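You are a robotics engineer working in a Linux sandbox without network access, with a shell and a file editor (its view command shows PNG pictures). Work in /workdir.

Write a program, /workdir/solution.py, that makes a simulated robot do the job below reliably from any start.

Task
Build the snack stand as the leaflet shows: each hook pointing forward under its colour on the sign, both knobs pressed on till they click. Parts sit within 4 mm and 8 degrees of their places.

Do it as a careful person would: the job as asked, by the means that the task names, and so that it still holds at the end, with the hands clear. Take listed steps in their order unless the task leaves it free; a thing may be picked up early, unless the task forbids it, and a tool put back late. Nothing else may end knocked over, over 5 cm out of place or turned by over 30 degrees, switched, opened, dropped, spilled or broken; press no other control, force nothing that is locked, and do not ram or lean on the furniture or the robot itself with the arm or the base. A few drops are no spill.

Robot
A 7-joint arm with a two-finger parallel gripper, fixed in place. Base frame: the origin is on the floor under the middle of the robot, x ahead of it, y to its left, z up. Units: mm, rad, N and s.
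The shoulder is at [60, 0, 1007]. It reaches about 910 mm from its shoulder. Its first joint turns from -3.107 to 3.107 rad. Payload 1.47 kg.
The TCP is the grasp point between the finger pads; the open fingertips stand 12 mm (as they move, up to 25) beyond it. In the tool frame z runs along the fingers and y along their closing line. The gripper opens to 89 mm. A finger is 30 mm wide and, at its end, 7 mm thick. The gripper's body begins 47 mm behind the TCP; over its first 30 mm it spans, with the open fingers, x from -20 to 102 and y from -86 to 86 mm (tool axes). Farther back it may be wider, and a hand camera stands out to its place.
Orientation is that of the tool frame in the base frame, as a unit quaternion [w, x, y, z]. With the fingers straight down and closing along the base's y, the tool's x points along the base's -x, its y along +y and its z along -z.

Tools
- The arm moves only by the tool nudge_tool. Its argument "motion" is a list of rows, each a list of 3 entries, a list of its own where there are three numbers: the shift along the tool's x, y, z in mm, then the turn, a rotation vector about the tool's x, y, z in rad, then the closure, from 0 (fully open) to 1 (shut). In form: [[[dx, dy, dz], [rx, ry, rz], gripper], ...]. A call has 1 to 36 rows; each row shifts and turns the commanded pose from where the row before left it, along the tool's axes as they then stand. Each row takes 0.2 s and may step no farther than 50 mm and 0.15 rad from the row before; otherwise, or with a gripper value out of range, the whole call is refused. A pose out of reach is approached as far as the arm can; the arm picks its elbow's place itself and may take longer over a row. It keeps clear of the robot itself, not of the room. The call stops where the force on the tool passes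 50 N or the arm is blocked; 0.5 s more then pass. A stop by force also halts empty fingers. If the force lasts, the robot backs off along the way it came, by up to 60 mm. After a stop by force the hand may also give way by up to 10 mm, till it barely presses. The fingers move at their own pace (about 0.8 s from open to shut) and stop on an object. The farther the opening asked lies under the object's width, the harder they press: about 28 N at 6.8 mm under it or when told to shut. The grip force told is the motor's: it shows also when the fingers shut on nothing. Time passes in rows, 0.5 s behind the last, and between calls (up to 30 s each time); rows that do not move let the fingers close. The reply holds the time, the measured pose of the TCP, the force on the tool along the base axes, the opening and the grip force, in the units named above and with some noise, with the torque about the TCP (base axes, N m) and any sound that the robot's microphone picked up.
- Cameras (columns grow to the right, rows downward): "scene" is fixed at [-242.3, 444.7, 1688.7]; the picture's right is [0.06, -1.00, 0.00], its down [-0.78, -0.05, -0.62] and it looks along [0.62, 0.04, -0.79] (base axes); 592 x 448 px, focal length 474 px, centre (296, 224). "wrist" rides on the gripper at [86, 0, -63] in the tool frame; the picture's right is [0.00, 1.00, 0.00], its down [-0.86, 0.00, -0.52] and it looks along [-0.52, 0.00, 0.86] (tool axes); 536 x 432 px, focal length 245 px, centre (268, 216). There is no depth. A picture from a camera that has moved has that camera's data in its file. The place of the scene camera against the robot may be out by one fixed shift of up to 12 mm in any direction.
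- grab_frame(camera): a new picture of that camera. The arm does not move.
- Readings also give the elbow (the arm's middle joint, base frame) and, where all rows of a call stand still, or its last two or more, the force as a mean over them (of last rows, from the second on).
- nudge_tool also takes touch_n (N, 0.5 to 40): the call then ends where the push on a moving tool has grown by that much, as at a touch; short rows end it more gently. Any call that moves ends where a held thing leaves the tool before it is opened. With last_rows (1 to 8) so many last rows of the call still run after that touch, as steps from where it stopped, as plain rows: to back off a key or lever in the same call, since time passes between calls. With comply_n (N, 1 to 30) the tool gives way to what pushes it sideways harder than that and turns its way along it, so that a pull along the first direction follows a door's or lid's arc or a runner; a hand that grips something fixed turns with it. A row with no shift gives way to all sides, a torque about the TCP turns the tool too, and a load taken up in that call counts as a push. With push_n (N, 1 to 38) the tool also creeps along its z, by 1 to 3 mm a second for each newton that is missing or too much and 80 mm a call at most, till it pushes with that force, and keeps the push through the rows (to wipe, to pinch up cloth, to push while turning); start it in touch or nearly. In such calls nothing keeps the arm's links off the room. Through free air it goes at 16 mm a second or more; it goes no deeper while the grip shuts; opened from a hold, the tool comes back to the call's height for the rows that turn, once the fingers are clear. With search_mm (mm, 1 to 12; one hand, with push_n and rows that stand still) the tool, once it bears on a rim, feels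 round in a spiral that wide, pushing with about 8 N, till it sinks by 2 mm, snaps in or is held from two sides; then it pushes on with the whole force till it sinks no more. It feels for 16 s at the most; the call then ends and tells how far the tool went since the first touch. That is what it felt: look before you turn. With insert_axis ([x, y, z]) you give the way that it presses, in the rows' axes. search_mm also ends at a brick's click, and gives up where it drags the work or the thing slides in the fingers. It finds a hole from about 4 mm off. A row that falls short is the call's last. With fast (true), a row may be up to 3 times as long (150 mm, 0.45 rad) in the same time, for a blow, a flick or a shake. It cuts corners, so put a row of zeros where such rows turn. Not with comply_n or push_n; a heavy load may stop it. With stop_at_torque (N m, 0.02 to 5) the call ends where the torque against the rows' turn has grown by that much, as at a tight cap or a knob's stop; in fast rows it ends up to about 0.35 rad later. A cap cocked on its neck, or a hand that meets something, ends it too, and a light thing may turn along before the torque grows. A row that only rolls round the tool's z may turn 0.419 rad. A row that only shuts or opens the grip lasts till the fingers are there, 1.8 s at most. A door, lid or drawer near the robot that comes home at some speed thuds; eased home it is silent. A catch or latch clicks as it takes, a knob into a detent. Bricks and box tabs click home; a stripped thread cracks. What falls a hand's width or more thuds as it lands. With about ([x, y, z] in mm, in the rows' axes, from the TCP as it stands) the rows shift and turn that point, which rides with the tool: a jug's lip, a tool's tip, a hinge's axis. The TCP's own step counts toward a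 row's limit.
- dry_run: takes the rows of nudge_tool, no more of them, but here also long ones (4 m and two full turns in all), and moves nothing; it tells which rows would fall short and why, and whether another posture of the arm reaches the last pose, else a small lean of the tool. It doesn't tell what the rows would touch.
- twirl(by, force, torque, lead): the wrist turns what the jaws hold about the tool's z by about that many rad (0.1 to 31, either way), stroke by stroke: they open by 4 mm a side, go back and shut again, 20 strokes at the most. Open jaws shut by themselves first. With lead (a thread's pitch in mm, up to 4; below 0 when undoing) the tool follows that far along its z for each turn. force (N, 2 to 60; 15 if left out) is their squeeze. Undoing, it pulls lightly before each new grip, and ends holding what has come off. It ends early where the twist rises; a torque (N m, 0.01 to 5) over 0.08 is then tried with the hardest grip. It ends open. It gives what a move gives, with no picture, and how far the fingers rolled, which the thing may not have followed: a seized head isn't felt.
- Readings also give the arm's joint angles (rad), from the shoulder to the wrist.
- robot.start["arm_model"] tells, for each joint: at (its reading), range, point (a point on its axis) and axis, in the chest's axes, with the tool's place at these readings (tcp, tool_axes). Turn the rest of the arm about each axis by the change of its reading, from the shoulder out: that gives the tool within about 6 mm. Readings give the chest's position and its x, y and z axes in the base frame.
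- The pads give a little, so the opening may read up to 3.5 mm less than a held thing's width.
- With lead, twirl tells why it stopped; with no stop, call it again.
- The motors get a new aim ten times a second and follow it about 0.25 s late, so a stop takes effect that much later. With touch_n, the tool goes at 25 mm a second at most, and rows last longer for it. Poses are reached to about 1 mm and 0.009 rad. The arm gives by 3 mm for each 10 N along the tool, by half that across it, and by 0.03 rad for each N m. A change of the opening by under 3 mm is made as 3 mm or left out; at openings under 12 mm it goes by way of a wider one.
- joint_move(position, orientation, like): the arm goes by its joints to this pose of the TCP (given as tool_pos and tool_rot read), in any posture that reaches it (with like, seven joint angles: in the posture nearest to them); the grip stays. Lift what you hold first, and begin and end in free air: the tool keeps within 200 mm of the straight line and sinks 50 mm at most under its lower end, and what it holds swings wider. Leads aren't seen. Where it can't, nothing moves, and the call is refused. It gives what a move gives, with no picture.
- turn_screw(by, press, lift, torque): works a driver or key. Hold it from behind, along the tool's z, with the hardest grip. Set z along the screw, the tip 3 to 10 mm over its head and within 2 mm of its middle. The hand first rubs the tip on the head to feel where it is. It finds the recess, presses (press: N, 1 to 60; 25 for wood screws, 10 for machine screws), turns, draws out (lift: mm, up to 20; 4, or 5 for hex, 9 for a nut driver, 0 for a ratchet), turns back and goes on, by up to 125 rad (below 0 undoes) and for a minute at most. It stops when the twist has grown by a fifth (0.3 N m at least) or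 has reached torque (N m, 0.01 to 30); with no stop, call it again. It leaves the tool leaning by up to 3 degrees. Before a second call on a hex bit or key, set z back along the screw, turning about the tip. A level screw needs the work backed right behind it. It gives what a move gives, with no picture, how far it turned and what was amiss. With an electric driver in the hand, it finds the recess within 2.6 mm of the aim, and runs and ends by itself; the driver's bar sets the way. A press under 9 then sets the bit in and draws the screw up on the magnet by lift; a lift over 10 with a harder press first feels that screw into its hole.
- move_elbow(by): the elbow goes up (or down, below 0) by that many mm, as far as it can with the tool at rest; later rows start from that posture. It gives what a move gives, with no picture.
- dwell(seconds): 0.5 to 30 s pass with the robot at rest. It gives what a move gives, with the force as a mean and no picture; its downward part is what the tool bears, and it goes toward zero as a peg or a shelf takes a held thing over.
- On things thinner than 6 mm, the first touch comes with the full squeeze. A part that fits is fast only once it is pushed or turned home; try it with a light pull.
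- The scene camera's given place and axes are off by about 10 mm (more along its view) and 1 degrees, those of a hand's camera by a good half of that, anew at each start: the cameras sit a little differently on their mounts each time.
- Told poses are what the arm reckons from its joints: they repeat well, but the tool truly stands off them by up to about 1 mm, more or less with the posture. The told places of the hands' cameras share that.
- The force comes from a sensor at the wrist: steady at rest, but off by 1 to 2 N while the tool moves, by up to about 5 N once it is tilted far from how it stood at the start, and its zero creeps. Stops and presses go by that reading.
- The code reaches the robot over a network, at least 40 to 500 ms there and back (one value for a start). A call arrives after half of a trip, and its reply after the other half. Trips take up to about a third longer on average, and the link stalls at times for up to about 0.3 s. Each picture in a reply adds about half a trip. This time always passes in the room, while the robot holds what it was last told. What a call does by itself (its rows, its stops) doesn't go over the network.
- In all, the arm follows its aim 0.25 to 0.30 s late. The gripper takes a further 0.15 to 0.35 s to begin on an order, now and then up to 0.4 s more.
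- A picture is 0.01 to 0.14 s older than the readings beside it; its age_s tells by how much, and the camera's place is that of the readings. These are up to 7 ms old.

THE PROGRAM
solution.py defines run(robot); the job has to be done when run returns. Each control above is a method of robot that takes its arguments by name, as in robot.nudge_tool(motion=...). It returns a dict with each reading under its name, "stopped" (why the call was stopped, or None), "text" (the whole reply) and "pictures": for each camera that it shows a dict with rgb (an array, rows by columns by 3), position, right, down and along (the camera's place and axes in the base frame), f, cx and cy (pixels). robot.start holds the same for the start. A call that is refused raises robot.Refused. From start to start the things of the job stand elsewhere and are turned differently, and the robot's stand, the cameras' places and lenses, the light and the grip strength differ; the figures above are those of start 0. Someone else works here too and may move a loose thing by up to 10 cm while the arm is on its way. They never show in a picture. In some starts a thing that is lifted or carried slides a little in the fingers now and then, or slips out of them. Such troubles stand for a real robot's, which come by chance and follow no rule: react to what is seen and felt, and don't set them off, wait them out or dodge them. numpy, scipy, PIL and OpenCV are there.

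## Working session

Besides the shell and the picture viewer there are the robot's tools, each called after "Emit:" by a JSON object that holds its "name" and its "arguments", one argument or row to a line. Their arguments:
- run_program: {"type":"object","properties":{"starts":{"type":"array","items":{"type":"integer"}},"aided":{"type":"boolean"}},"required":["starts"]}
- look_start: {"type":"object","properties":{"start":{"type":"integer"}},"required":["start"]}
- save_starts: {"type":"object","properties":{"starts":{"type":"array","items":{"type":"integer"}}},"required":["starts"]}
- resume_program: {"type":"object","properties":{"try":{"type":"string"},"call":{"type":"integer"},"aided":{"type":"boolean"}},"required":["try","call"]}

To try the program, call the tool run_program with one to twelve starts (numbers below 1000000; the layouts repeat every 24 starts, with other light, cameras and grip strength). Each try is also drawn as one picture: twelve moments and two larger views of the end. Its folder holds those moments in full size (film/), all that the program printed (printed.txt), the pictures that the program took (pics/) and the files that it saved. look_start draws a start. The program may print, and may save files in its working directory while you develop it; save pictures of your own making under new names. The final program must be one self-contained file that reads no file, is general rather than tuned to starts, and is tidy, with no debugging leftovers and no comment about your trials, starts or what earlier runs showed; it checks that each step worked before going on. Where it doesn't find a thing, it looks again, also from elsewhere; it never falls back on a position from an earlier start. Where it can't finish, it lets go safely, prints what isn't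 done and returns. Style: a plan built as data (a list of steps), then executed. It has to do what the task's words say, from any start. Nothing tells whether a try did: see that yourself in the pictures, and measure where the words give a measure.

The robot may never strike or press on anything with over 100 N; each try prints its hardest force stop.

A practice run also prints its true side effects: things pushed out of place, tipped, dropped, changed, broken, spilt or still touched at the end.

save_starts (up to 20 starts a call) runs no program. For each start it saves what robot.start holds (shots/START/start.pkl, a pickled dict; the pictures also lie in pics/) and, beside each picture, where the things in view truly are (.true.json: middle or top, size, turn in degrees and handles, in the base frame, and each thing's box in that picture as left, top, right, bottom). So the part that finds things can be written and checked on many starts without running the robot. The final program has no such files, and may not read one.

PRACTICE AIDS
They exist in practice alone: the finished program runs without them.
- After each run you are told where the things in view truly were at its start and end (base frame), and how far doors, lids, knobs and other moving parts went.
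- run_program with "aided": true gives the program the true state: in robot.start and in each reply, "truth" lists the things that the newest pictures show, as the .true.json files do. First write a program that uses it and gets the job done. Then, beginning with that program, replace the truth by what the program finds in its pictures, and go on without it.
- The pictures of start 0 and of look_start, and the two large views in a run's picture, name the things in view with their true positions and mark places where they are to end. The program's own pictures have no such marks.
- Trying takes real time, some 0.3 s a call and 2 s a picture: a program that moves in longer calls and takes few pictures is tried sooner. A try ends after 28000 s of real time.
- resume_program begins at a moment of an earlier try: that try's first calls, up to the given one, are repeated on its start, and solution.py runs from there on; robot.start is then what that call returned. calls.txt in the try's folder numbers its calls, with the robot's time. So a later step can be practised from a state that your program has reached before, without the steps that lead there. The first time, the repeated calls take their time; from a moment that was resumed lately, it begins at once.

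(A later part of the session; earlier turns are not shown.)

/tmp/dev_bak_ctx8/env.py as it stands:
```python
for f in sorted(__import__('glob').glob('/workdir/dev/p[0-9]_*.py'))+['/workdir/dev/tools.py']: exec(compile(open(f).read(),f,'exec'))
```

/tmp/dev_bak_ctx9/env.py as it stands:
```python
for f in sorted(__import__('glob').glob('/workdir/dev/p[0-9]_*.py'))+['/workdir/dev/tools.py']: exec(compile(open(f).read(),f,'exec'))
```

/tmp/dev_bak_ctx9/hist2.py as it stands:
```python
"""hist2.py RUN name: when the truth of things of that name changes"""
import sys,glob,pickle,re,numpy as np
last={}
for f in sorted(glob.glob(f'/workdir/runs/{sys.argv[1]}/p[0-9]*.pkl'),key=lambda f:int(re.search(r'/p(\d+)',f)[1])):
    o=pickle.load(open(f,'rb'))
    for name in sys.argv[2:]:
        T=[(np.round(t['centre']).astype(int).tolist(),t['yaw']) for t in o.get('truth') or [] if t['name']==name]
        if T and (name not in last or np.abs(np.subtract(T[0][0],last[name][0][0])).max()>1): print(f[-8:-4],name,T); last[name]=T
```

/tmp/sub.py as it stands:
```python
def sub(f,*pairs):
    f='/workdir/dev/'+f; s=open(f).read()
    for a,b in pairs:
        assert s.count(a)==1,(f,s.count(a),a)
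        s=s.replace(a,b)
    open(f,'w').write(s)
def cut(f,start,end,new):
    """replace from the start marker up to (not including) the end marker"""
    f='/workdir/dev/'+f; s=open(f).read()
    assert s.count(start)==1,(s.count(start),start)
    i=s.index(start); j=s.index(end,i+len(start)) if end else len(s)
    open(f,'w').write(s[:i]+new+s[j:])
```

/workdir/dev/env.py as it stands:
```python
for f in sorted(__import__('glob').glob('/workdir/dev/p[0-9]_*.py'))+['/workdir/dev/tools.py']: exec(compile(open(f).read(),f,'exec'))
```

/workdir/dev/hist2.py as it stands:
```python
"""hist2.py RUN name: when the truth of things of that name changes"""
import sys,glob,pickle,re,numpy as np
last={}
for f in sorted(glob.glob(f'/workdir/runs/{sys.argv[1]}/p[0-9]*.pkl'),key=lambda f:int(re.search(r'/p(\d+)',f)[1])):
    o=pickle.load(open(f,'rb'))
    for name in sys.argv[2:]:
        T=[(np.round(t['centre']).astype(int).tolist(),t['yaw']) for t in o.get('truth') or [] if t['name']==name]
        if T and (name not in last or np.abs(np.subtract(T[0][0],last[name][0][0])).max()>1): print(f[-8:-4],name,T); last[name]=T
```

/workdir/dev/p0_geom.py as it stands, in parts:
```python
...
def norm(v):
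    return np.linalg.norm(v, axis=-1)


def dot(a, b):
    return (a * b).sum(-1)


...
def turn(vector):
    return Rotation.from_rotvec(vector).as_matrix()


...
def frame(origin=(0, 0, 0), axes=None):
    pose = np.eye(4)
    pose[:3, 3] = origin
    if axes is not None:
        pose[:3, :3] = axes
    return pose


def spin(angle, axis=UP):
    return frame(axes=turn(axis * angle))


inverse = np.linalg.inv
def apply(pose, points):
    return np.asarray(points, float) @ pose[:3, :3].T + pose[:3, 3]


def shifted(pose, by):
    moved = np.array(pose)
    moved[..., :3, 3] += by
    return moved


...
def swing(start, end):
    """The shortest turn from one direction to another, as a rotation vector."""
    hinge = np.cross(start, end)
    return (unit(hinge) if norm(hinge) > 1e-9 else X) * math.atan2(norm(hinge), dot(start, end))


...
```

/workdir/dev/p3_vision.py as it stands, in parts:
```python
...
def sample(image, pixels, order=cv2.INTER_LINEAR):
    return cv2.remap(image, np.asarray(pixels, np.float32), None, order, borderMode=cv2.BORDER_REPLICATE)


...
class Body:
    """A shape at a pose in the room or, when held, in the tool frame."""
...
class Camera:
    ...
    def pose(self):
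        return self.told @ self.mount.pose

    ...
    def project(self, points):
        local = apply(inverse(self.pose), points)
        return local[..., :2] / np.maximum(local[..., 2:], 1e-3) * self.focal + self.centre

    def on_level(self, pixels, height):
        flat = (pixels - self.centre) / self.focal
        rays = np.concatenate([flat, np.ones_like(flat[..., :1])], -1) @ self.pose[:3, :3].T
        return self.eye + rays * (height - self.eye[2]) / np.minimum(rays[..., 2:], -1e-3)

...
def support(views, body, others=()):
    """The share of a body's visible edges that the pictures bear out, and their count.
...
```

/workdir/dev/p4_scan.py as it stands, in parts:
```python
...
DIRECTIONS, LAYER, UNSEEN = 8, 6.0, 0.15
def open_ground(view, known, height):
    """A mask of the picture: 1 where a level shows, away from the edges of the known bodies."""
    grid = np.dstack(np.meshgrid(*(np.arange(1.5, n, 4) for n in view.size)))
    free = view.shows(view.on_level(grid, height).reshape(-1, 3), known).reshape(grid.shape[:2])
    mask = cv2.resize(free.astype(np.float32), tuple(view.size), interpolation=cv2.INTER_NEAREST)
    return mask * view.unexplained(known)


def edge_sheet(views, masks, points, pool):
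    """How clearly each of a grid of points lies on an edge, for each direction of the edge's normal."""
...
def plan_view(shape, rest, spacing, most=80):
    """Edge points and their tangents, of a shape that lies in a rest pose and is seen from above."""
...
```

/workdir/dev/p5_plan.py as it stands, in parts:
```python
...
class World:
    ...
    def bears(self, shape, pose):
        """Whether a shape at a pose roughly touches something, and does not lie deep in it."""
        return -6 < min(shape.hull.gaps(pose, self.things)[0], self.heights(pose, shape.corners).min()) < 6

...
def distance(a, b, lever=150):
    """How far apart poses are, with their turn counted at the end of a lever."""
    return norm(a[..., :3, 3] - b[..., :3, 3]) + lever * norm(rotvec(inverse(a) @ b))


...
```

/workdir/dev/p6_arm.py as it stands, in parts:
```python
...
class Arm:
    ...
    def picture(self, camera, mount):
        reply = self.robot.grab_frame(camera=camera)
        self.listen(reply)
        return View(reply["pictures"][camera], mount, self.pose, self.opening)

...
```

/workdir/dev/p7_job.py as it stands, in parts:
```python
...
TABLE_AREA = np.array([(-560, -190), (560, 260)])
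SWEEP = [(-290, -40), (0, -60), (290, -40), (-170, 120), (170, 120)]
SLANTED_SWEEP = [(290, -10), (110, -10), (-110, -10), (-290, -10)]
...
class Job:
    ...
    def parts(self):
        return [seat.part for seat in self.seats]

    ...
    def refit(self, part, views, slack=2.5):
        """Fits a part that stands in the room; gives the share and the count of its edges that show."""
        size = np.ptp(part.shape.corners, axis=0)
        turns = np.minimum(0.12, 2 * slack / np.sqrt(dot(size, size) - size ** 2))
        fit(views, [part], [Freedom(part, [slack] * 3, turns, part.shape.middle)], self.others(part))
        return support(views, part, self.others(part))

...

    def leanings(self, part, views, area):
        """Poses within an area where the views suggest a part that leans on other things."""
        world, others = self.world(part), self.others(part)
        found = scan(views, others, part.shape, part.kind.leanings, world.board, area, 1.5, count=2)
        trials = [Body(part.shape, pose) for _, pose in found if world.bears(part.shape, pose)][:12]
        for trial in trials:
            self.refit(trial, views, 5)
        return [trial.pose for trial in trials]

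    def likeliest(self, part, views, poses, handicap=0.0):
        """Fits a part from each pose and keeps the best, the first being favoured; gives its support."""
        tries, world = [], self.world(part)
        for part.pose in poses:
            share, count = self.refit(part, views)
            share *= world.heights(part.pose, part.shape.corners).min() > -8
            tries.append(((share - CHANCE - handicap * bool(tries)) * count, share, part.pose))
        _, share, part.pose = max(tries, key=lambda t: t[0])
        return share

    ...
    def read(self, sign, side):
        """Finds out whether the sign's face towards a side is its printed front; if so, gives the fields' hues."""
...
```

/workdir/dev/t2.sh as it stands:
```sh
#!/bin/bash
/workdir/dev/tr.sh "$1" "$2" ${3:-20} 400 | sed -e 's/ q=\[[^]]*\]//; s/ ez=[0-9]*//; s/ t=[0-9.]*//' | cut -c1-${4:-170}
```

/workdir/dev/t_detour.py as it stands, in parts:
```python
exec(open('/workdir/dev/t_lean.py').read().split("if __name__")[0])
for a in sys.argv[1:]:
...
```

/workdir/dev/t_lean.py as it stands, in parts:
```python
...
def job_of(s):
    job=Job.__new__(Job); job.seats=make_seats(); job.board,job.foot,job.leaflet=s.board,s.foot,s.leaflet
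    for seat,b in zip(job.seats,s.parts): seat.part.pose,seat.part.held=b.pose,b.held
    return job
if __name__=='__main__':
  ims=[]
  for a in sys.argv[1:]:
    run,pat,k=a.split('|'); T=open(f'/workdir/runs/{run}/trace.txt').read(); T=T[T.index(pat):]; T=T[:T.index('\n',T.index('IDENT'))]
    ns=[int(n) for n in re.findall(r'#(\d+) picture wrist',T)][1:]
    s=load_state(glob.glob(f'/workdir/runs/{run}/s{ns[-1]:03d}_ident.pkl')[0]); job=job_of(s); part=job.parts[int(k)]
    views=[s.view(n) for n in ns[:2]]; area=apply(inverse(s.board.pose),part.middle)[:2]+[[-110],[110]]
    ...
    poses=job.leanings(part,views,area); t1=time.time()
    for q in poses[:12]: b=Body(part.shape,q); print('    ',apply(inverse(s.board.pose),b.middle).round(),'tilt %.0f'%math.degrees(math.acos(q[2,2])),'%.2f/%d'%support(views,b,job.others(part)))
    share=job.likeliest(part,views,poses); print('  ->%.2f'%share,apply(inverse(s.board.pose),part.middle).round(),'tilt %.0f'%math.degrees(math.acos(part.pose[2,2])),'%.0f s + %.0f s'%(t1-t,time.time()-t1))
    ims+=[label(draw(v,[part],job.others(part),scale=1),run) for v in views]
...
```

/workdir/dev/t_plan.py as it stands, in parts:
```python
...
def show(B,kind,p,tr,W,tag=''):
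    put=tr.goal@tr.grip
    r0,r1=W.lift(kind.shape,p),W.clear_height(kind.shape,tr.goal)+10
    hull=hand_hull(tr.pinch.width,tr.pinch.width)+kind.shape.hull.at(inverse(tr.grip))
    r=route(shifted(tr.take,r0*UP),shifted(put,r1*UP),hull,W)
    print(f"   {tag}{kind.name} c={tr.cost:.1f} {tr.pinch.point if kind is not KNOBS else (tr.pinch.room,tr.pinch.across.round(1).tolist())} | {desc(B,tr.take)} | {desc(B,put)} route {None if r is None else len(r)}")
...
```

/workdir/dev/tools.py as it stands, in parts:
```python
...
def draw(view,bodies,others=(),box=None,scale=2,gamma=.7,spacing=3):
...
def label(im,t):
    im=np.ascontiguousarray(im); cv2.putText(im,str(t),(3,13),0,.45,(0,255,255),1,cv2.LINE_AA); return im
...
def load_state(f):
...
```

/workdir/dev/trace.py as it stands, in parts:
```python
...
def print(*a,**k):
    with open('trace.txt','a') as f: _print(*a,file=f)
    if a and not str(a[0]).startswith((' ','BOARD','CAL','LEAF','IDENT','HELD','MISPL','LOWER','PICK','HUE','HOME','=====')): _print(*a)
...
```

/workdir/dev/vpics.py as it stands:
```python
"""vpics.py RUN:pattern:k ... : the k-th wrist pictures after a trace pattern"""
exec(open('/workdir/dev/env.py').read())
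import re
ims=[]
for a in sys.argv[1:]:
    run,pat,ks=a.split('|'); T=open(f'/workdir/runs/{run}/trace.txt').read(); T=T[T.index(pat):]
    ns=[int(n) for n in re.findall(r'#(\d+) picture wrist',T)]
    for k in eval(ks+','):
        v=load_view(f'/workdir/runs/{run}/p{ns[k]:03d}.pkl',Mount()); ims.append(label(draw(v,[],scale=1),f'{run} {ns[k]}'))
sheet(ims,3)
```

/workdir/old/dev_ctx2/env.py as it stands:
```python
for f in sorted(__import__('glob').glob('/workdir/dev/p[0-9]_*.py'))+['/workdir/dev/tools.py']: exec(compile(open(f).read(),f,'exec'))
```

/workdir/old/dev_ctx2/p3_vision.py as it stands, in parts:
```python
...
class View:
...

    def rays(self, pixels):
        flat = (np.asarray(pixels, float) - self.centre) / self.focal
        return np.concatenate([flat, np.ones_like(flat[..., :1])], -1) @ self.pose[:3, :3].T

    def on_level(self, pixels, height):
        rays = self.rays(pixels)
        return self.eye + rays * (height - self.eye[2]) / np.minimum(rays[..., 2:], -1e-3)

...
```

```bash
cd /workdir/dev; grep -v "^      \|^CAL\|picture wrist" /workdir/runs/029_start47/trace.txt | sed -n '/#499 /,$p' | sed -e 's/ q=\[[^]]*\]//; s/ ez=[0-9]*//; s/ t=[0-9.]*//' | grep -v "touch_n': [456]} .*o=[0-9./]*$\|nudge3  p\|joint0\|MISPL\|HELD sign off 0" | head -48 | cut -c1-190; grep -h "forearm leant\|leant on" /workdir/runs/02[0-9]_*/trace.txt | wc -l;  grep -c "leant on" /workdir/runs/02[0-9]_*/trace.txt | grep -v ":0"
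```

```text
  #503 nudge11 {'touch_n': 4} p=[514.5, 167.2, 1059.6] F=[1.9, -0.6, 3.6] M=[-0.06, 0.38, 0.04] o=52.0/27.5 stopped in row 8: TOUCH
LOWERED left 53.7 of 60 [1.3, 97.2, 266.2] [4, -12, -6]
  #508 nudge11 {'touch_n': 4} p=[515.8, 165.7, 1059.4] F=[1.8, -0.9, 3.6] M=[-0.05, 0.41, 0.07] o=52.0/27.0 stopped in row 8: TOUCH
LOWERED left 53.6 of 60 [2.3, 98.8, 266.1] [0, -14, 1]
  #515 nudge10 {'touch_n': 4} p=[515.3, 168.5, 1059.1] F=[2.1, -0.7, 4.7] M=[-0.19, 0.38, 0.02] o=52.0/28.5 stopped in row 8: TOUCH
LOWERED left 53.4 of 60 [-0.5, 97.9, 265.9] [3, -13, -7]
  #522 nudge11 {'touch_n': 4} p=[517.8, 167.4, 1059.2] F=[1.9, -0.8, 3.7] M=[-0.07, 0.39, 0.04] o=52.0/27.2 stopped in row 8: TOUCH
LOWERED left 53.4 of 60 [1.0, 100.5, 265.9] [0, -14, -4]
  #527 nudge11 {'touch_n': 4} p=[513.0, 168.0, 1059.6] F=[1.9, -0.8, 4.4] M=[-0.14, 0.39, 0.06] o=52.0/27.7 stopped in row 8: TOUCH
LOWERED left 53.8 of 60 [0.4, 96.1, 266.3] [7, -13, -8]
fit the sign: the sign does not go in
  #531 nudge33  p=[355.0, 394.4, 831.5] F=[-0.6, -1.1, -1.1] M=[0.15, -0.1, -0.03] o=52.0/27.5
  #538 nudge11 {'touch_n': 4} p=[354.8, 394.6, 776.6] F=[-1.1, -1.9, 0.5] M=[0.41, -0.08, 0.03] o=52.0/27.3 stopped in row 8: TOUCH
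LOWERED left 0.4 of 8 [-307.5, -40.2, 9.4] [-102, 2178, -2171]
  #539 nudge1  p=[354.8, 394.7, 776.6] F=[-0.6, -1.2, -0.3] M=[0.19, -0.08, -0.04] o=79.9/0.0
  #540 nudge4  p=[355.0, 382.1, 819.7] F=[-0.7, -1.3, -0.5] M=[0.23, -0.1, -0.03] o=79.9/0.0
HOME twist 0.5
  #541 nudge16  p=[375.0, 129.8, 1109.1] F=[0.1, 0.0, 0.3] M=[0.02, 0.03, 0.0] o=79.9/0.0
FOLLOWED foot [445.74 137.97 749.25] [-9.3, 11.2, 0.0] [0, 0, -77]
===== check the hooks call 542 cpu 120
  #544 nudge7  p=[360.5, 169.4, 1073.3] F=[1.4, 0.2, 1.6] M=[0.05, 0.29, -0.04] o=79.9/0.1
  #546 nudge7  p=[402.3, 97.4, 1119.2] F=[0.3, -1.0, 0.8] M=[0.11, 0.1, 0.08] o=79.9/0.0
HOME twist 0.5
  #548 nudge5  p=[375.2, 128.7, 1109.3] F=[0.1, -0.2, 0.4] M=[0.03, 0.01, -0.01] o=79.9/0.1
===== fit the sign call 549 cpu 121
  #550 nudge1  p=[375.3, 128.6, 1109.1] F=[0.2, -0.2, 0.4] M=[0.03, 0.03, 0.0] o=88.7/0.1
  #551 nudge12  p=[345.3, 425.6, 958.0] F=[0.1, -0.1, -0.1] M=[0.03, 0.01, 0.01] o=88.7/0.1
  #553 nudge21  p=[312.0, 470.4, 926.8] F=[0.1, -0.5, 0.3] M=[0.08, 0.01, 0.0] o=88.7/0.1
IDENT sign True [-307.1, -39.7, 8.9] [-100, 2174, -2174] [0.64, 0.54] | est-true [0.3, -0.8, -0.8] true [-304.0, -74.0, 10.0] yaw 95.0 tilt 92
  #555 nudge21  p=[294.2, 399.6, 944.2] F=[-0.2, -1.0, 0.4] M=[0.13, -0.03, 0.05] o=88.7/0.0
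HUES read [ 0.89 -0.1  -2.43] [-307.1, -39.7, 8.9] [-100, 2174, -2174]
PICK sign cost 7.9 (-45, 0, 44) spot [0.0, 0.0, 15.0] tilt 0.00 -> 1.57 goal [-1.6, 110.9, 212.5] [0, 0, -77]
  #557 nudge1  p=[294.0, 399.6, 944.4] F=[0.0, -0.8, 0.3] M=[0.12, 0.0, 0.03] o=79.9/0.0
  #558 nudge20  p=[356.1, 387.9, 817.0] F=[0.1, 0.1, -0.3] M=[-0.01, 0.0, 0.01] o=79.9/0.0
  #560 nudge1  p=[356.0, 389.0, 817.6] F=[0.0, -0.3, 0.2] M=[0.06, 0.01, -0.01] o=79.9/0.0
  #562 nudge1  p=[355.7, 388.6, 772.1] F=[0.0, -0.1, 0.2] M=[-0.01, 0.0, -0.01] o=52.0/28.1
  #563 nudge11 {'touch_n': 12} p=[355.6, 389.2, 825.0] F=[-0.1, -0.2, -0.7] M=[0.01, -0.01, 0.0] o=52.0/27.5
  #564 nudge34  p=[332.8, 182.6, 1075.2] F=[1.8, -2.0, 1.7] M=[0.1, 0.33, 0.27] o=52.0/28.2
  #565 nudge6  p=[484.5, 180.2, 1075.8] F=[1.4, -1.6, 2.0] M=[0.09, 0.41, 0.23] o=52.0/27.5
HELD sign off 3.6 vs grip [ 1.65  0.51 -1.59] [ 6.6   5.37 -2.05] 0.62/54 | est-true [0.0, -0.8, -1.1] true [-7.0, 60.0, 318.0] yaw -94.0 tilt 2
  #574 nudge10 {'touch_n': 4} p=[535.2, 174.6, 1059.1] F=[1.3, -1.3, 3.5] M=[-0.19, 0.36, 0.19] o=52.0/27.6 stopped in row 8: TOUCH
LOWERED left 53.4 of 60 [-0.9, 109.6, 265.9] [4, -16, -77]
LOWERED left -7.5 of 60 [-1.8, 112.5, 205.0] [3, 0, -72]
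  #582 nudge1  p=[537.4, 174.0, 999.0] F=[1.6, -1.5, 1.7] M=[0.07, 0.38, 0.22] o=72.0/0.3
  #583 nudge4  p=[492.3, 177.5, 998.5] F=[1.5, -1.8, 2.5] M=[0.05, 0.35, 0.25] o=72.0/0.1
  #584 nudge1  p=[492.4, 177.8, 998.7] F=[1.7, -1.5, 2.6] M=[0.05, 0.36, 0.2] o=88.7/0.0
HOME twist 2.2
  #585 nudge20  p=[374.4, 129.4, 1110.9] F=[0.4, -0.5, 0.7] M=[0.09, 0.07, 0.03] o=88.7/0.0
3
/workdir/runs/029_start47/trace.txt:3
```

```bash
cd /workdir/dev; python3 hist2.py 029_start47 "stand foot" "end knob" | cut -c1-150; grep -n "#45[0-9] \|#46[0-9] \|#47[01] " /workdir/runs/029_start47/trace.txt | grep -v picture | sed -e 's/ t=[0-9.]*//; s/ M=\[[^]]*\]//' | cut -c1-200; grep -n "#44[3-9] " /workdir/runs/029_start47/trace.txt | sed -e 's/ t=[0-9.]*//; s/ M=\[[^]]*\]//'| cut -c1-200
```

```text
p001 stand foot [([493, 130, 768], -90.0)]
p001 end knob [([318, -53, 760], -92.0), ([324, 15, 760], 117.0)]
p082 end knob [([320, -53, 760], -4.0), ([326, 16, 760], 29.0)]
p282 end knob [([193, 0, 57], 159.0), ([326, 16, 761], 29.0)]
p460 stand foot [([504, 134, 768], -94.0)]
944:  #450 nudge3  p=[342.5, 383.5, 834.1] F=[-0.8, -1.2, -0.8] o=4.0/25.9 q=[0.6, 0.8, 0.0, 1.4, 0.5, 1.8, 2.1] ez=1169
947:  #452 nudge4 {'touch_n': 5} p=[344.0, 384.8, 797.9] F=[-1.0, -1.2, -1.2] o=4.0/25.8 q=[0.6, 0.9, 0.0, 1.4, 0.6, 1.7, 2.1] ez=1151
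950:  #454 nudge3 {'touch_n': 4} p=[343.2, 385.7, 787.8] F=[-1.0, -1.1, -1.1] o=4.0/25.6 q=[0.6, 0.9, 0.0, 1.4, 0.6, 1.7, 2.0] ez=1146
951:  #455 nudge6 {'touch_n': 4} p=[343.7, 385.9, 782.4] F=[-1.4, -0.8, -0.4] o=4.0/25.3 q=[0.6, 0.9, 0.0, 1.4, 0.6, 1.7, 2.1] ez=1142 stopped in row 6: TOUCH
953:  #456 nudge1  p=[343.9, 385.7, 782.5] F=[-0.8, -1.4, -0.5] o=16.7/0.7 q=[0.6, 0.9, 0.0, 1.4, 0.6, 1.7, 2.1] ez=1142
954:  #457 nudge4  p=[378.8, 386.1, 805.9] F=[-0.9, -1.2, -0.7] o=16.7/0.0 q=[0.6, 1.0, 0.0, 1.2, 0.5, 1.8, 2.1] ez=1123 the forearm leant on something, up to 12 N
955:  #458 nudge1  p=[378.6, 385.6, 805.8] F=[-1.0, -1.2, -0.3] o=88.7/0.0 q=[0.6, 1.0, 0.0, 1.2, 0.5, 1.8, 2.1] ez=1123 the forearm leant on something, up to 11 N
956:  #459 nudge19  p=[314.4, 428.6, 980.0] F=[0.0, -0.2, 0.1] o=88.7/0.0 q=[0.8, 0.1, 0.2, 1.9, -0.0, 1.1, 1.0] ez=1295 the forearm leant on something, up to 10 N
958:  #461 nudge26  p=[282.4, 465.1, 949.3] F=[-0.1, 0.0, 0.2] o=88.7/0.0 q=[0.7, 0.2, 0.4, 1.9, -0.1, 1.1, -1.3] ez=1287
975:  #463 joint0  p=[282.6, 465.3, 949.3] F=[-0.1, -0.3, 0.1] o=88.7/0.1 q=[1.0, 0.2, 0.1, 1.9, -0.0, 1.1, -1.4] ez=1287
976:  #464 nudge11  p=[366.7, 493.8, 927.6] F=[-0.1, -0.1, 0.4] o=88.7/0.1 q=[1.1, 0.4, -0.1, 1.6, 0.0, 1.1, -0.5] ez=1255
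978:  #466 nudge11  p=[414.7, 460.2, 927.7] F=[0.0, -0.1, 0.1] o=88.7/0.1 q=[1.2, 0.4, -0.3, 1.6, 0.1, 1.1, 0.4] ez=1254
996:  #468 nudge3  p=[344.2, 426.7, 958.2] F=[0.0, -0.2, 0.0] o=88.7/0.1 q=[1.2, 0.2, -0.3, 1.9, 0.0, 1.1, 0.5] ez=1288
1003:  #470 nudge1  p=[343.1, 426.3, 958.5] F=[0.0, -0.2, 0.1] o=79.9/0.0 q=[1.2, 0.2, -0.3, 1.9, 0.0, 1.1, 0.5] ez=1289
1004:  #471 nudge20  p=[355.8, 381.5, 820.8] F=[-0.6, -1.6, -0.2] o=79.9/0.1 q=[1.3, 0.2, -0.4, 2.3, 0.6, 0.5, 1.9] ez=1284
937:  #443 nudge11 {'touch_n': 12} p=[500.8, 471.0, 837.1] F=[1.0, -0.7, 0.9] o=4.0/25.6 q=[1.6, 0.7, -0.8, 1.9, -1.1, 0.4, 0.6] ez=1198
938:  #444 joint0  p=[500.3, 471.9, 836.8] F=[0.8, -0.4, 0.8] o=4.0/25.3 q=[1.3, 0.6, -0.4, 1.8, -1.4, 0.6, 0.6] ez=1215
939:  #445 joint0  p=[499.9, 471.9, 837.1] F=[0.9, -0.9, 0.7] o=4.0/25.9 q=[1.1, 0.6, -0.0, 1.8, -1.5, 0.8, 0.7] ez=1221
940:  #446 nudge3  p=[500.8, 471.7, 906.5] F=[0.9, -0.7, 1.0] o=4.0/25.9 q=[1.0, 0.5, -0.0, 1.9, -1.4, 0.8, 0.5] ez=1247
941:  #447 nudge3  p=[426.2, 471.1, 906.8] F=[0.6, -0.7, 0.7] o=4.0/25.9 q=[1.1, 0.4, 0.0, 2.0, -1.4, 0.9, 0.6] ez=1263
942:  #448 nudge36  p=[349.1, 388.5, 905.2] F=[-0.9, -0.9, -1.1] o=4.0/26.1 q=[0.6, 0.7, 0.0, 1.4, 0.5, 1.8, 2.0] ez=1204
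943:  #449 nudge2  p=[343.5, 384.3, 903.3] F=[-0.7, -1.0, -1.1] o=4.0/25.5 q=[0.6, 0.7, 0.0, 1.4, 0.6, 1.9, 2.1] ez=1190
```

```bash
cd /workdir/dev; OMP_NUM_THREADS=1 python3 vpics.py "029_start28|fit the sign: INJECTED|0,1,2" "029_start43|fit the left post: INJECTED|0,1,2"; grep -n "IDENT" /workdir/runs/029_start28/trace.txt | tail -22 | head -4 | cut -c1-200; grep "IDENT post" /workdir/runs/029_start27/trace.txt | head -14 | cut -c1-200; python3 -c "import cv2;print(cv2.__version__, hasattr(cv2,'createLineSegmentDetector'))"
```

```text
785:IDENT hook True [290.6, 19.5, 44.2] [39, 20, -5] [0.62, 0.61] | est-true [-0.7, 1.6, -1.4] true [291.0, -27.0, 29.0] yaw -45.0 tilt 3
841:IDENT hook True [76.9, 58.5, 35.6] [80, -4, -104] [0.64, 0.55] | est-true [-0.7, 0.4, -3.7] true [73.0, 14.0, 21.0] yaw -51.0 tilt 0
848:IDENT hook True [77.1, 60.2, 35.6] [80, -4, -105] [0.6, 0.44] | est-true [-0.6, 2.1, -3.7] true [73.0, 14.0, 21.0] yaw -51.0 tilt 0
894:IDENT hook True [-99.7, -36.2, 29.9] [-2, 8, 0] [0.59, 0.57] | est-true [-0.2, 0.2, 0.2] true [-100.0, -82.0, 15.0] yaw -45.0 tilt 0
IDENT post True [230.0, 109.9, 0.7] [3, -1, 7] [0.56, 0.32] | est-true [0.9, 0.8, 0.8] true [229.0, 109.0, 131.0] yaw -45.0 tilt 0
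IDENT post False [107.3, 141.4, 7.8] [-22, -1571, -22] [] | est-true [-55.3, 243.1, -0.6] true [31.0, -98.0, 8.0] yaw -124.0 tilt 90
IDENT post False [160.6, -74.1, 7.7] [147, -1566, 147] [] | est-true [0.2, -0.7, -0.7] true [31.0, -98.0, 8.0] yaw -124.0 tilt 90
IDENT post False [-95.2, -122.2, 39.2] [-2246, -204, -1966] [] | est-true [1.3, 2.1, 13.6] true [31.0, -98.0, 8.0] yaw -124.0 tilt 90
IDENT post False [161.1, -72.8, 7.5] [151, -1566, 151] [] | est-true [0.8, -0.1, -0.9] true [31.0, -98.0, 8.0] yaw -124.0 tilt 90
IDENT post False [-96.6, -118.6, 37.8] [-2263, -226, -1999] [] | est-true [0.5, 3.4, 13.1] true [31.0, -98.0, 8.0] yaw -124.0 tilt 90
IDENT post False [155.6, -70.2, 37.2] [178, -1701, 153] [] | est-true [-3.0, 1.0, 10.9] true [31.0, -98.0, 8.0] yaw -124.0 tilt 90
IDENT post False [159.8, -69.6, 7.6] [164, -1565, 164] [] | est-true [0.1, 1.0, -0.8] true [31.0, -98.0, 8.0] yaw -124.0 tilt 90
IDENT post False [158.6, -71.2, 38.1] [155, -1706, 160] [] | est-true [-0.2, 1.0, 11.4] true [31.0, -98.0, 8.0] yaw -124.0 tilt 90
IDENT post False [-405.2, 160.2, 7.6] [2210, -24, 2210] [] | est-true [-304.8, 255.2, -0.7] true [31.0, -98.0, 8.0] yaw -124.0 tilt 90
IDENT post False [-194.6, 169.8, -1.3] [18, -1571, 18] [] | est-true [-357.2, 264.7, -9.7] true [31.0, -98.0, 8.0] yaw -124.0 tilt 90
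IDENT post False [-99.5, -108.0, 34.3] [-2259, -158, -2039] [] | est-true [-1.1, 8.3, 12.5] true [31.0, -98.0, 8.0] yaw -124.0 tilt 90
IDENT post False [160.9, -73.2, 7.5] [149, -1566, 149] [] | est-true [0.7, -0.1, -0.9] true [31.0, -98.0, 8.0] yaw -124.0 tilt 90
IDENT post True [161.3, -74.1, 7.7] [147, -1566, 147] [0.36, 0.48, 0.28, 0.38] | est-true [0.9, -0.6, -0.7] true [31.0, -98.0, 8.0] yaw -124.0 tilt 90
4.12.0 True
```

View /workdir/v/m.png

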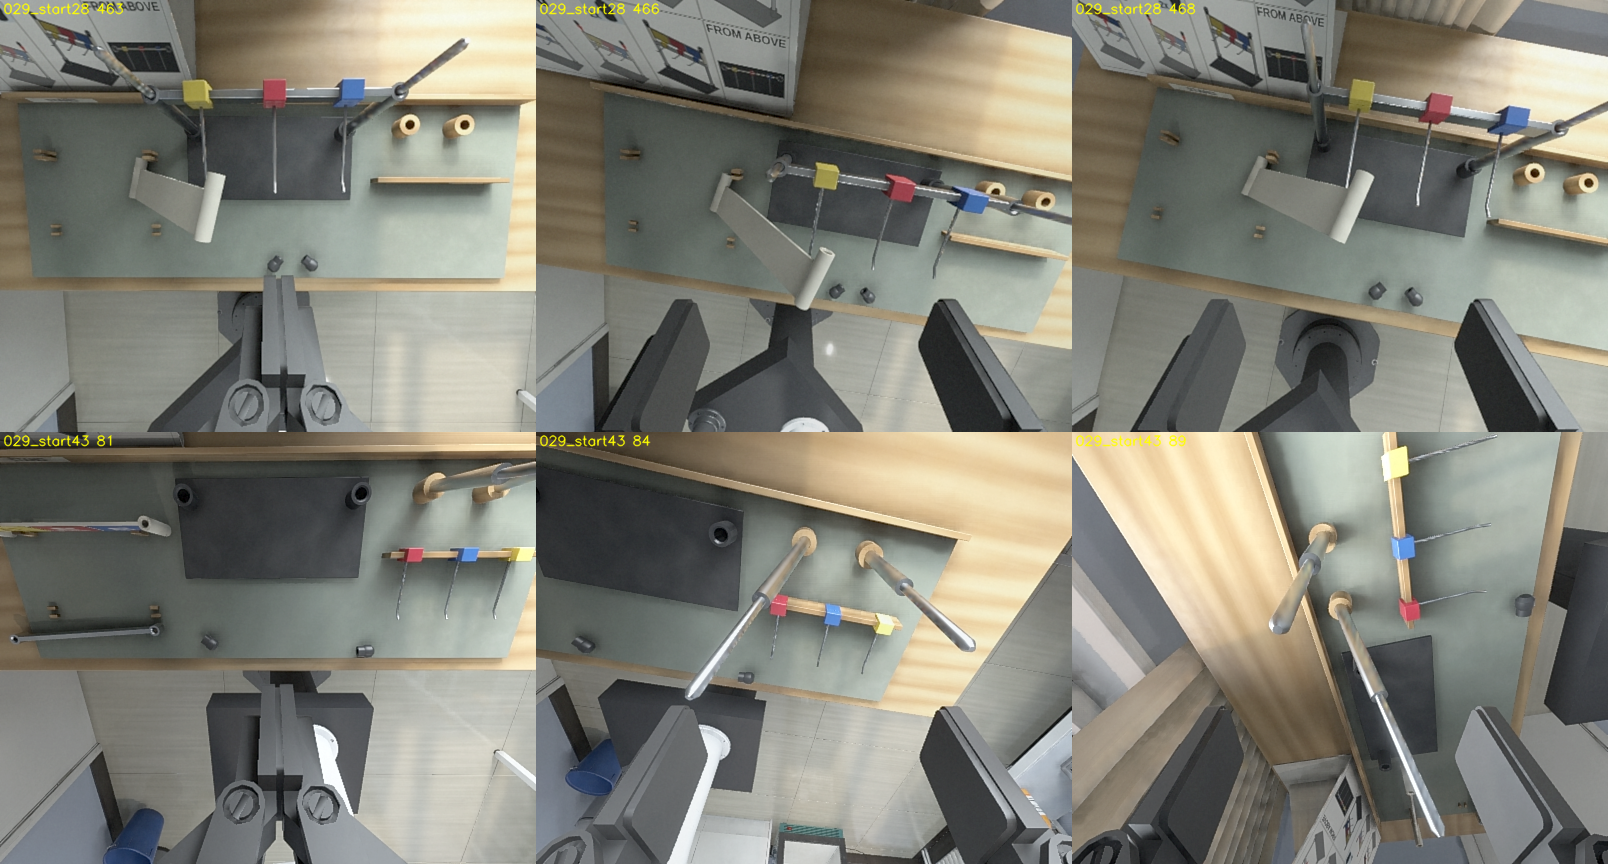

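```bash
cd /workdir/dev; mkdir -p /workdir/bak/c11; cp p*.py /workdir/bak/c11/; cat > /tmp/e13.py <<'EOF'
exec(open('/tmp/sub.py').read())
sub('p3_vision.py',
('''    def on_level(self, pixels, height):
        flat = (pixels - self.centre) / self.focal
        rays = np.concatenate([flat, np.ones_like(flat[..., :1])], -1) @ self.pose[:3, :3].T
''','''    def rays(self, pixels):
        flat = (pixels - self.centre) / self.focal
        return np.concatenate([flat, np.ones_like(flat[..., :1])], -1) @ self.pose[:3, :3].T

    def on_level(self, pixels, height):
        rays = self.rays(pixels)
'''))
open('/workdir/dev/p4_scan.py','a').write('''

def straight_edges(view, mask):
    """Rays to the ends of the longest straight edges that a mask leaves in a picture."""
    ends = cv2.createLineSegmentDetector().detect(np.uint8(view.rgb.mean(2)))[0].reshape(-1, 2, 2)
    ends = ends[sample(mask, np.linspace(ends[:, 0], ends[:, 1], 9, axis=1)).mean(1) > 0.6]
    return view.rays(ends[np.argsort(-norm(ends[:, 1] - ends[:, 0]))[:80]])


def lines_in_space(views, masks):
    """The ends of all lines in the room that two of the views may both show."""
    lines = []
    for (view, rays), (other, spans) in itertools.permutations(zip(views, map(straight_edges, views, masks)), 2):
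        planes = np.cross(spans[:, 0], spans[:, 1])
        depths = (planes @ (other.eye - view.eye) / (rays @ planes.T + 1e-12)).swapaxes(1, 2)
        ends = view.eye + depths[..., None] * rays[:, None]
        sides = dot(np.cross(spans, (ends.mean(2) - other.eye)[:, :, None]), planes[:, None])
        lines.append(ends[(depths > 0).all(2) & (sides[..., 0] > 0) & (sides[..., 1] < 0)])
    return np.concatenate(lines)


def scan_space(views, known, shape, rests, base, space, pool=3):
    """The likeliest poses of a long shape that lies any way, with a straight edge in a space of the base frame."""
    masks = [open_ground(view, known, base[2, 3] + 8) for view in views]
    sheets = [edge_sheet([view], [mask], view.eye + view.rays(np.dstack(np.indices(view.size)).swapaxes(0, 1)), pool)
              for view, mask in zip(views, masks)]

    def likeness(poses, points, tangents):
        points, tangents = (p @ poses[:, :3, :3].swapaxes(1, 2) for p in (points, tangents))
        total = np.zeros(len(poses))
        for view, sheet in zip(views, sheets):
            pixels, ahead = (view.project(p + poses[:, None, :3, 3]) for p in (points, points + tangents))
            ways = np.rint(np.arctan2(*(ahead - pixels).T) / -math.pi * DIRECTIONS).astype(int) % DIRECTIONS
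            columns, rows = np.rint(np.clip(pixels, 0, view.size - pool) / pool).astype(int).T
            total += sheet[ways, rows, columns].mean(0)
        return total

    def best(poses, count, *outline):
        scores = np.concatenate([likeness(some, *outline) for some in np.array_split(poses, 10)])
        return poses[np.argsort(-scores)[:count]]

    ends = lines_in_space(views, masks)
    local, lengths = apply(inverse(base), ends), norm(ends[:, 1] - ends[:, 0])
    ends = ends[((local > space[0]) & (local < space[1])).all((1, 2)) & (lengths > 50) & (lengths < 2.1 * shape.radius)]
    if not len(ends):
        return []
    lines = np.array([frame((a + b) / 2, turn(swing(X, b - a))) for a, b in ends])
    lines = best(lines, 60, np.outer(np.linspace(-70, 70, 29), X), np.tile(X, (29, 1)))
    random, found = np.random.default_rng(0), []
    for rest in rests:
        outline = plan_view(shape, rest, 3, 60)
        poses = random.choice(lines, 20000)
        poses[:, :3, :3] = poses[:, :3, :3] @ turn(random.uniform(0, math.tau, (len(poses), 1)) * X)
        poses[::2] = poses[::2] @ spin(math.pi)
        anchors = random.choice(outline[0][np.abs(outline[1][:, 0]) > 0.99], len(poses))
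        poses = best(shifted(poses, -dot(poses[:, :3, :3], anchors[:, None])), 300, *outline)
        for _ in range(5):
            kept, families = [], []
            while len(poses) and len(families) < 6:
                near = distance(poses[0], poses, 60) < 40
                families.append(poses[near][:5])
                poses = poses[~near]
            for family in families:
                steps = np.tile(frame(), (400, 1, 1))
                steps[:, :3, 3] = random.normal(size=(len(steps), 3)) * (8, 1.5, 1.5)
                steps[:, :3, :3] = turn(random.normal(size=(len(steps), 3)) * (0.12, 0.012, 0.012))
                kept.append(best(np.concatenate([family, random.choice(family, len(steps)) @ steps]), 5, *outline))
            poses = best(np.concatenate(kept), 30, *outline)
        found += [family[0] @ rest for family in kept]
    return found
''')
cut('p7_job.py','    def leanings(self, part','    def likeliest(','''    def leanings(self, part, views):
        """Poses in which the views suggest a long part, however it leans on other things."""
        world, others = self.world(part), self.others(part)
        found = scan_space(views, others, part.shape, part.kind.rests, world.board, AIRSPACE)
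        trials = [Body(part.shape, pose) for pose in found]
        for trial in trials:
            self.refit(trial, views, 4)
        return [trial.pose for trial in trials if world.bears(part.shape, trial.pose)]

''')
sub('p7_job.py',('SWEEP = [(-290, -40)','AIRSPACE = np.c_[TABLE_AREA, (-15, 285)]\nSWEEP = [(-290, -40)'))
EOF
python3 /tmp/e13.py; cat > t_lean2.py <<'EOF'
exec(open('/workdir/dev/t_lean.py').read().split("if __name__")[0])
ims=[]
for a in sys.argv[1:]:
    run,pat,k,ks=a.split('|'); T=open(f'/workdir/runs/{run}/trace.txt').read(); T=T[T.index(pat):]; T=T[:T.index('\n',T.index('IDENT'))]
    ns=[int(n) for n in re.findall(r'#(\d+) picture wrist',T)]
    s=load_state(glob.glob(f'/workdir/runs/{run}/s{ns[-1]:03d}_ident.pkl')[0]); job=job_of(s); part=job.parts[int(k)]
    views=[s.view(ns[i]) for i in eval(ks)]
    print(run,ns,T.split('|')[-1]); t=time.time()
    poses=job.leanings(part,views); t1=time.time()
    for q in poses[:12]: b=Body(part.shape,q); print('    ',apply(inverse(s.board.pose),b.middle).round(),'tilt %.0f'%math.degrees(math.acos(q[2,2])),'%.2f/%d'%support(views,b,job.others(part)))
    if not poses: continue
    share=job.likeliest(part,views,poses); print('  ->%.2f'%share,apply(inverse(s.board.pose),part.middle).round(),'tilt %.0f'%math.degrees(math.acos(part.pose[2,2])),'%.0f s + %.0f s'%(t1-t,time.time()-t1))
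    ims+=[label(draw(v,[part],job.others(part),scale=1),run) for v in views[-1:]]
sheet(ims[:6],3)
EOF
OMP_NUM_THREADS=1 python3 t_lean2.py "029_start28|fit the sign: INJECTED|6|0,1,2" "029_start43|fit the left post: INJECTED|0|0,1,2" "025_start25|fit the sign: INJECTED|6|1,2" "025_start28|fit the sign: INJECTED|6|1,2" "025_start38|post: INJECTED|0|1,2" "029_start27|post: INJECTED|0|0,1,2" 2>&1 | cut -c1-160
```

```text
029_start28 [463, 466, 468]  est-true [38.5, -14.7, -85.5] true [-146.0, 2.0, 100.0] yaw -58.0 tilt 90
     [-145.    2.  102.] tilt 89 0.39/115
     [-147.    2.   99.] tilt 90 0.72/121
     [-147.    2.  100.] tilt 90 0.49/119
     [-147.    2.   99.] tilt 90 0.72/120
     [-147.    2.   98.] tilt 87 0.41/115
     [-147.    2.  100.] tilt 90 0.49/119
     [-147.    2.  100.] tilt 90 0.72/120
     [-153.  -15.   97.] tilt 90 0.37/124
  ->0.72 [-147.    2.  100.] tilt 90 5 s + 1 s
029_start43 [81, 84, 89]  est-true [-27.5, -78.7, -111.6] true [204.0, 85.0, 149.0] yaw -83.0 tilt 16
     [202.  84. 156.] tilt 17 0.40/85
  ->0.56 [205.  85. 150.] tilt 16 2 s + 0 s
025_start25 [432, 435, 437]  est-true [2.0, 16.7, 97.1] true [-245.0, 87.0, 36.0] yaw -56.0 tilt 39
     [-244.   89.   37.] tilt 38 0.81/103
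     [-244.   89.   37.] tilt 38 0.80/98
     [-244.   89.   37.] tilt 38 0.81/104
     [-244.   89.   37.] tilt 38 0.80/98
     [-244.   89.   37.] tilt 38 0.81/104
  ->0.81 [-244.   89.   37.] tilt 38 3 s + 1 s
025_start28 [482, 485, 487]  est-true [-1.2, -0.2, -0.1] true [-294.0, 78.0, 26.0] yaw -45.0 tilt 123
     [-295.   77.   26.] tilt 123 0.80/121
     [-295.   77.   26.] tilt 123 0.79/120
     [-295.   77.   26.] tilt 123 0.79/120
     [-295.   77.   26.] tilt 123 0.80/122
     [-295.   77.   26.] tilt 123 0.79/120
  ->0.80 [-295.   77.   26.] tilt 123 3 s + 1 s
025_start38 [110, 113, 115, 118, 120]  est-true [0.2, 0.4, 2.2] true [-219.0, 26.0, 10.0] yaw 68.0 tilt 93
     [-224.   30.   20.] tilt 85 0.40/47
     [-220.   27.   16.] tilt 88 0.50/47
  ->0.51 [-219.   26.   15.] tilt 88 1 s + 0 s
029_start27 [70, 73, 76]  est-true [-55.3, 243.1, -0.6] true [31.0, -98.0, 8.0] yaw -124.0 tilt 90
```

```bash
cd /workdir/dev; cat > /tmp/k4.py <<'EOF'
import re,sys,glob,numpy as np
for kind in sys.argv[1:]:
  good,bad=[],[]
  for f in sorted(glob.glob('/workdir/runs/02[0-9]_*/trace.txt')):
    if int(f.split('/')[3][:3])<21: continue
    last=[]
    for l in open(f):
        if 'picture wrist' in l: last=[]
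        m=re.match(r'      refit %s ([\d.]+)/(\d+)'%kind,l)
        if m: last.append((float(m[1]),int(m[2])))
        m=re.match(r'IDENT %s (\w+) .*est-true (\[.*?\]) true (\[.*?\])'%kind,l)
        if m and last:
            s,c=max(last,key=lambda t:(t[0]-.22)*t[1]); e=np.linalg.norm(eval(m[2])); z=eval(m[3])[2]
            if e<4: good.append((s,c,m[1],z))
            elif e>8: bad.append((s,c,m[1],f.split('/')[3][:3]+':'+f.split('/')[3][9:],round(e)))
  print(kind,len(good),'lowest good',sorted(good)[:14]); print('   ',len(bad),'highest bad',sorted(bad)[::-1][:14])
EOF
python3 /tmp/k4.py post rail sign hook knob | tr -d "'" | sed 's/, /,/g'
```

```text
post 158 lowest good [(0.3,120,False,8.0),(0.33,112,False,8.0),(0.38,115,False,8.0),(0.39,58,False,8.0),(0.41,102,False,14.0),(0.41,108,False,14.0),(0.43,63,True,14.0),(0.44,53,True,131.0),(0.44,62,True,14.0),(0.44,119,True,14.0),(0.44,121,True,8.0),(0.45,60,True,8.0),(0.45,62,True,8.0),(0.45,62,True,14.0)]
    52 highest bad [(0.84,92,True,022:16,221),(0.83,95,True,022:16,221),(0.81,97,True,022:16,221),(0.79,151,True,022:16,220),(0.61,230,True,022:20,325),(0.6,189,True,022:20,324),(0.59,235,True,022:20,326),(0.53,296,True,022:20,11),(0.52,301,True,022:20,8),(0.46,396,True,022:20,319),(0.45,460,False,022:20,432),(0.45,293,True,022:20,350),(0.42,33,False,029:27,398),(0.4,515,True,022:20,350)]
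rail 122 lowest good [(0.5,142,True,17.0),(0.51,48,True,177.0),(0.51,144,True,11.0),(0.51,145,True,11.0),(0.51,281,True,17.0),(0.52,50,True,177.0),(0.52,280,True,17.0),(0.53,142,True,12.0),(0.53,147,True,11.0),(0.53,153,True,11.0),(0.54,54,True,177.0),(0.54,124,True,12.0),(0.54,145,True,10.0),(0.54,145,True,17.0)]
    9 highest bad [(0.64,380,True,022:11,333),(0.63,373,True,022:11,267),(0.62,383,True,022:11,333),(0.62,378,True,022:11,266),(0.62,377,True,022:11,267),(0.62,371,True,022:11,266),(0.6,362,True,022:11,267),(0.53,653,True,022:11,334),(0.26,72,False,027:26,316)]
sign 105 lowest good [(0.52,63,True,223.0),(0.54,748,True,9.0),(0.56,425,True,9.0),(0.57,94,True,223.0),(0.58,414,True,9.0),(0.58,426,True,9.0),(0.58,427,True,9.0),(0.59,139,True,35.0),(0.62,95,True,223.0),(0.62,128,True,35.0),(0.64,64,True,223.0),(0.65,83,True,223.0),(0.65,89,True,223.0),(0.66,84,True,223.0)]
    34 highest bad [(0.45,96,False,025:25,51),(0.38,108,False,025:25,22),(0.33,106,False,025:25,40),(0.31,59,False,029:28,95),(0.3,80,False,025:25,39),(0.29,135,False,025:25,19),(0.27,114,False,025:25,50),(0.27,97,False,025:25,95),(0.27,92,False,025:25,23),(0.27,63,False,029:38,241),(0.26,82,False,025:25,485),(0.25,104,False,025:25,47),(0.25,96,False,025:25,99),(0.25,94,False,025:25,56)]
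hook 272 lowest good [(0.35,4,True,29.0),(0.49,9,True,29.0),(0.51,110,True,11.0),(0.53,57,True,29.0),(0.53,74,True,29.0),(0.53,117,True,11.0),(0.53,721,True,17.0),(0.54,52,True,183.0),(0.54,58,True,29.0),(0.54,103,True,11.0),(0.54,199,True,11.0),(0.54,344,True,17.0),(0.54,352,True,17.0),(0.55,64,True,29.0)]
    29 highest bad [(0.44,455,False,022:15,66),(0.36,146,False,029:36,94),(0.32,157,False,023:21,588),(0.32,67,False,023:21,165),(0.31,63,False,025:36,75),(0.3,90,False,023:21,356),(0.29,73,False,027:25,68),(0.29,54,False,023:21,666),(0.29,45,False,023:21,402),(0.29,31,False,025:36,248),(0.26,79,False,023:21,25),(0.26,73,False,023:21,606),(0.26,72,False,023:21,426),(0.26,67,False,023:21,477)]
knob 194 lowest good [(0.46,84,True,11.0),(0.47,151,True,12.0),(0.5,109,True,274.0),(0.51,133,True,12.0),(0.52,149,True,11.0),(0.53,86,True,11.0),(0.53,132,True,11.0),(0.53,134,True,13.0),(0.54,70,True,274.0),(0.54,79,True,274.0),(0.54,84,True,274.0),(0.54,102,True,13.0),(0.54,114,True,12.0),(0.55,99,True,11.0)]
    61 highest bad [(0.33,117,False,021:15,660),(0.32,112,False,022:15,661),(0.32,70,False,025:30,631),(0.31,64,False,027:36,302),(0.31,50,False,027:36,130),(0.3,90,False,029:47,449),(0.3,50,False,027:36,137),(0.3,49,False,027:36,114),(0.3,37,False,027:43,284),(0.29,69,False,029:47,107),(0.29,60,False,029:47,70),(0.29,59,False,027:43,116),(0.29,56,False,027:36,124),(0.28,109,False,027:43,147)]
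```

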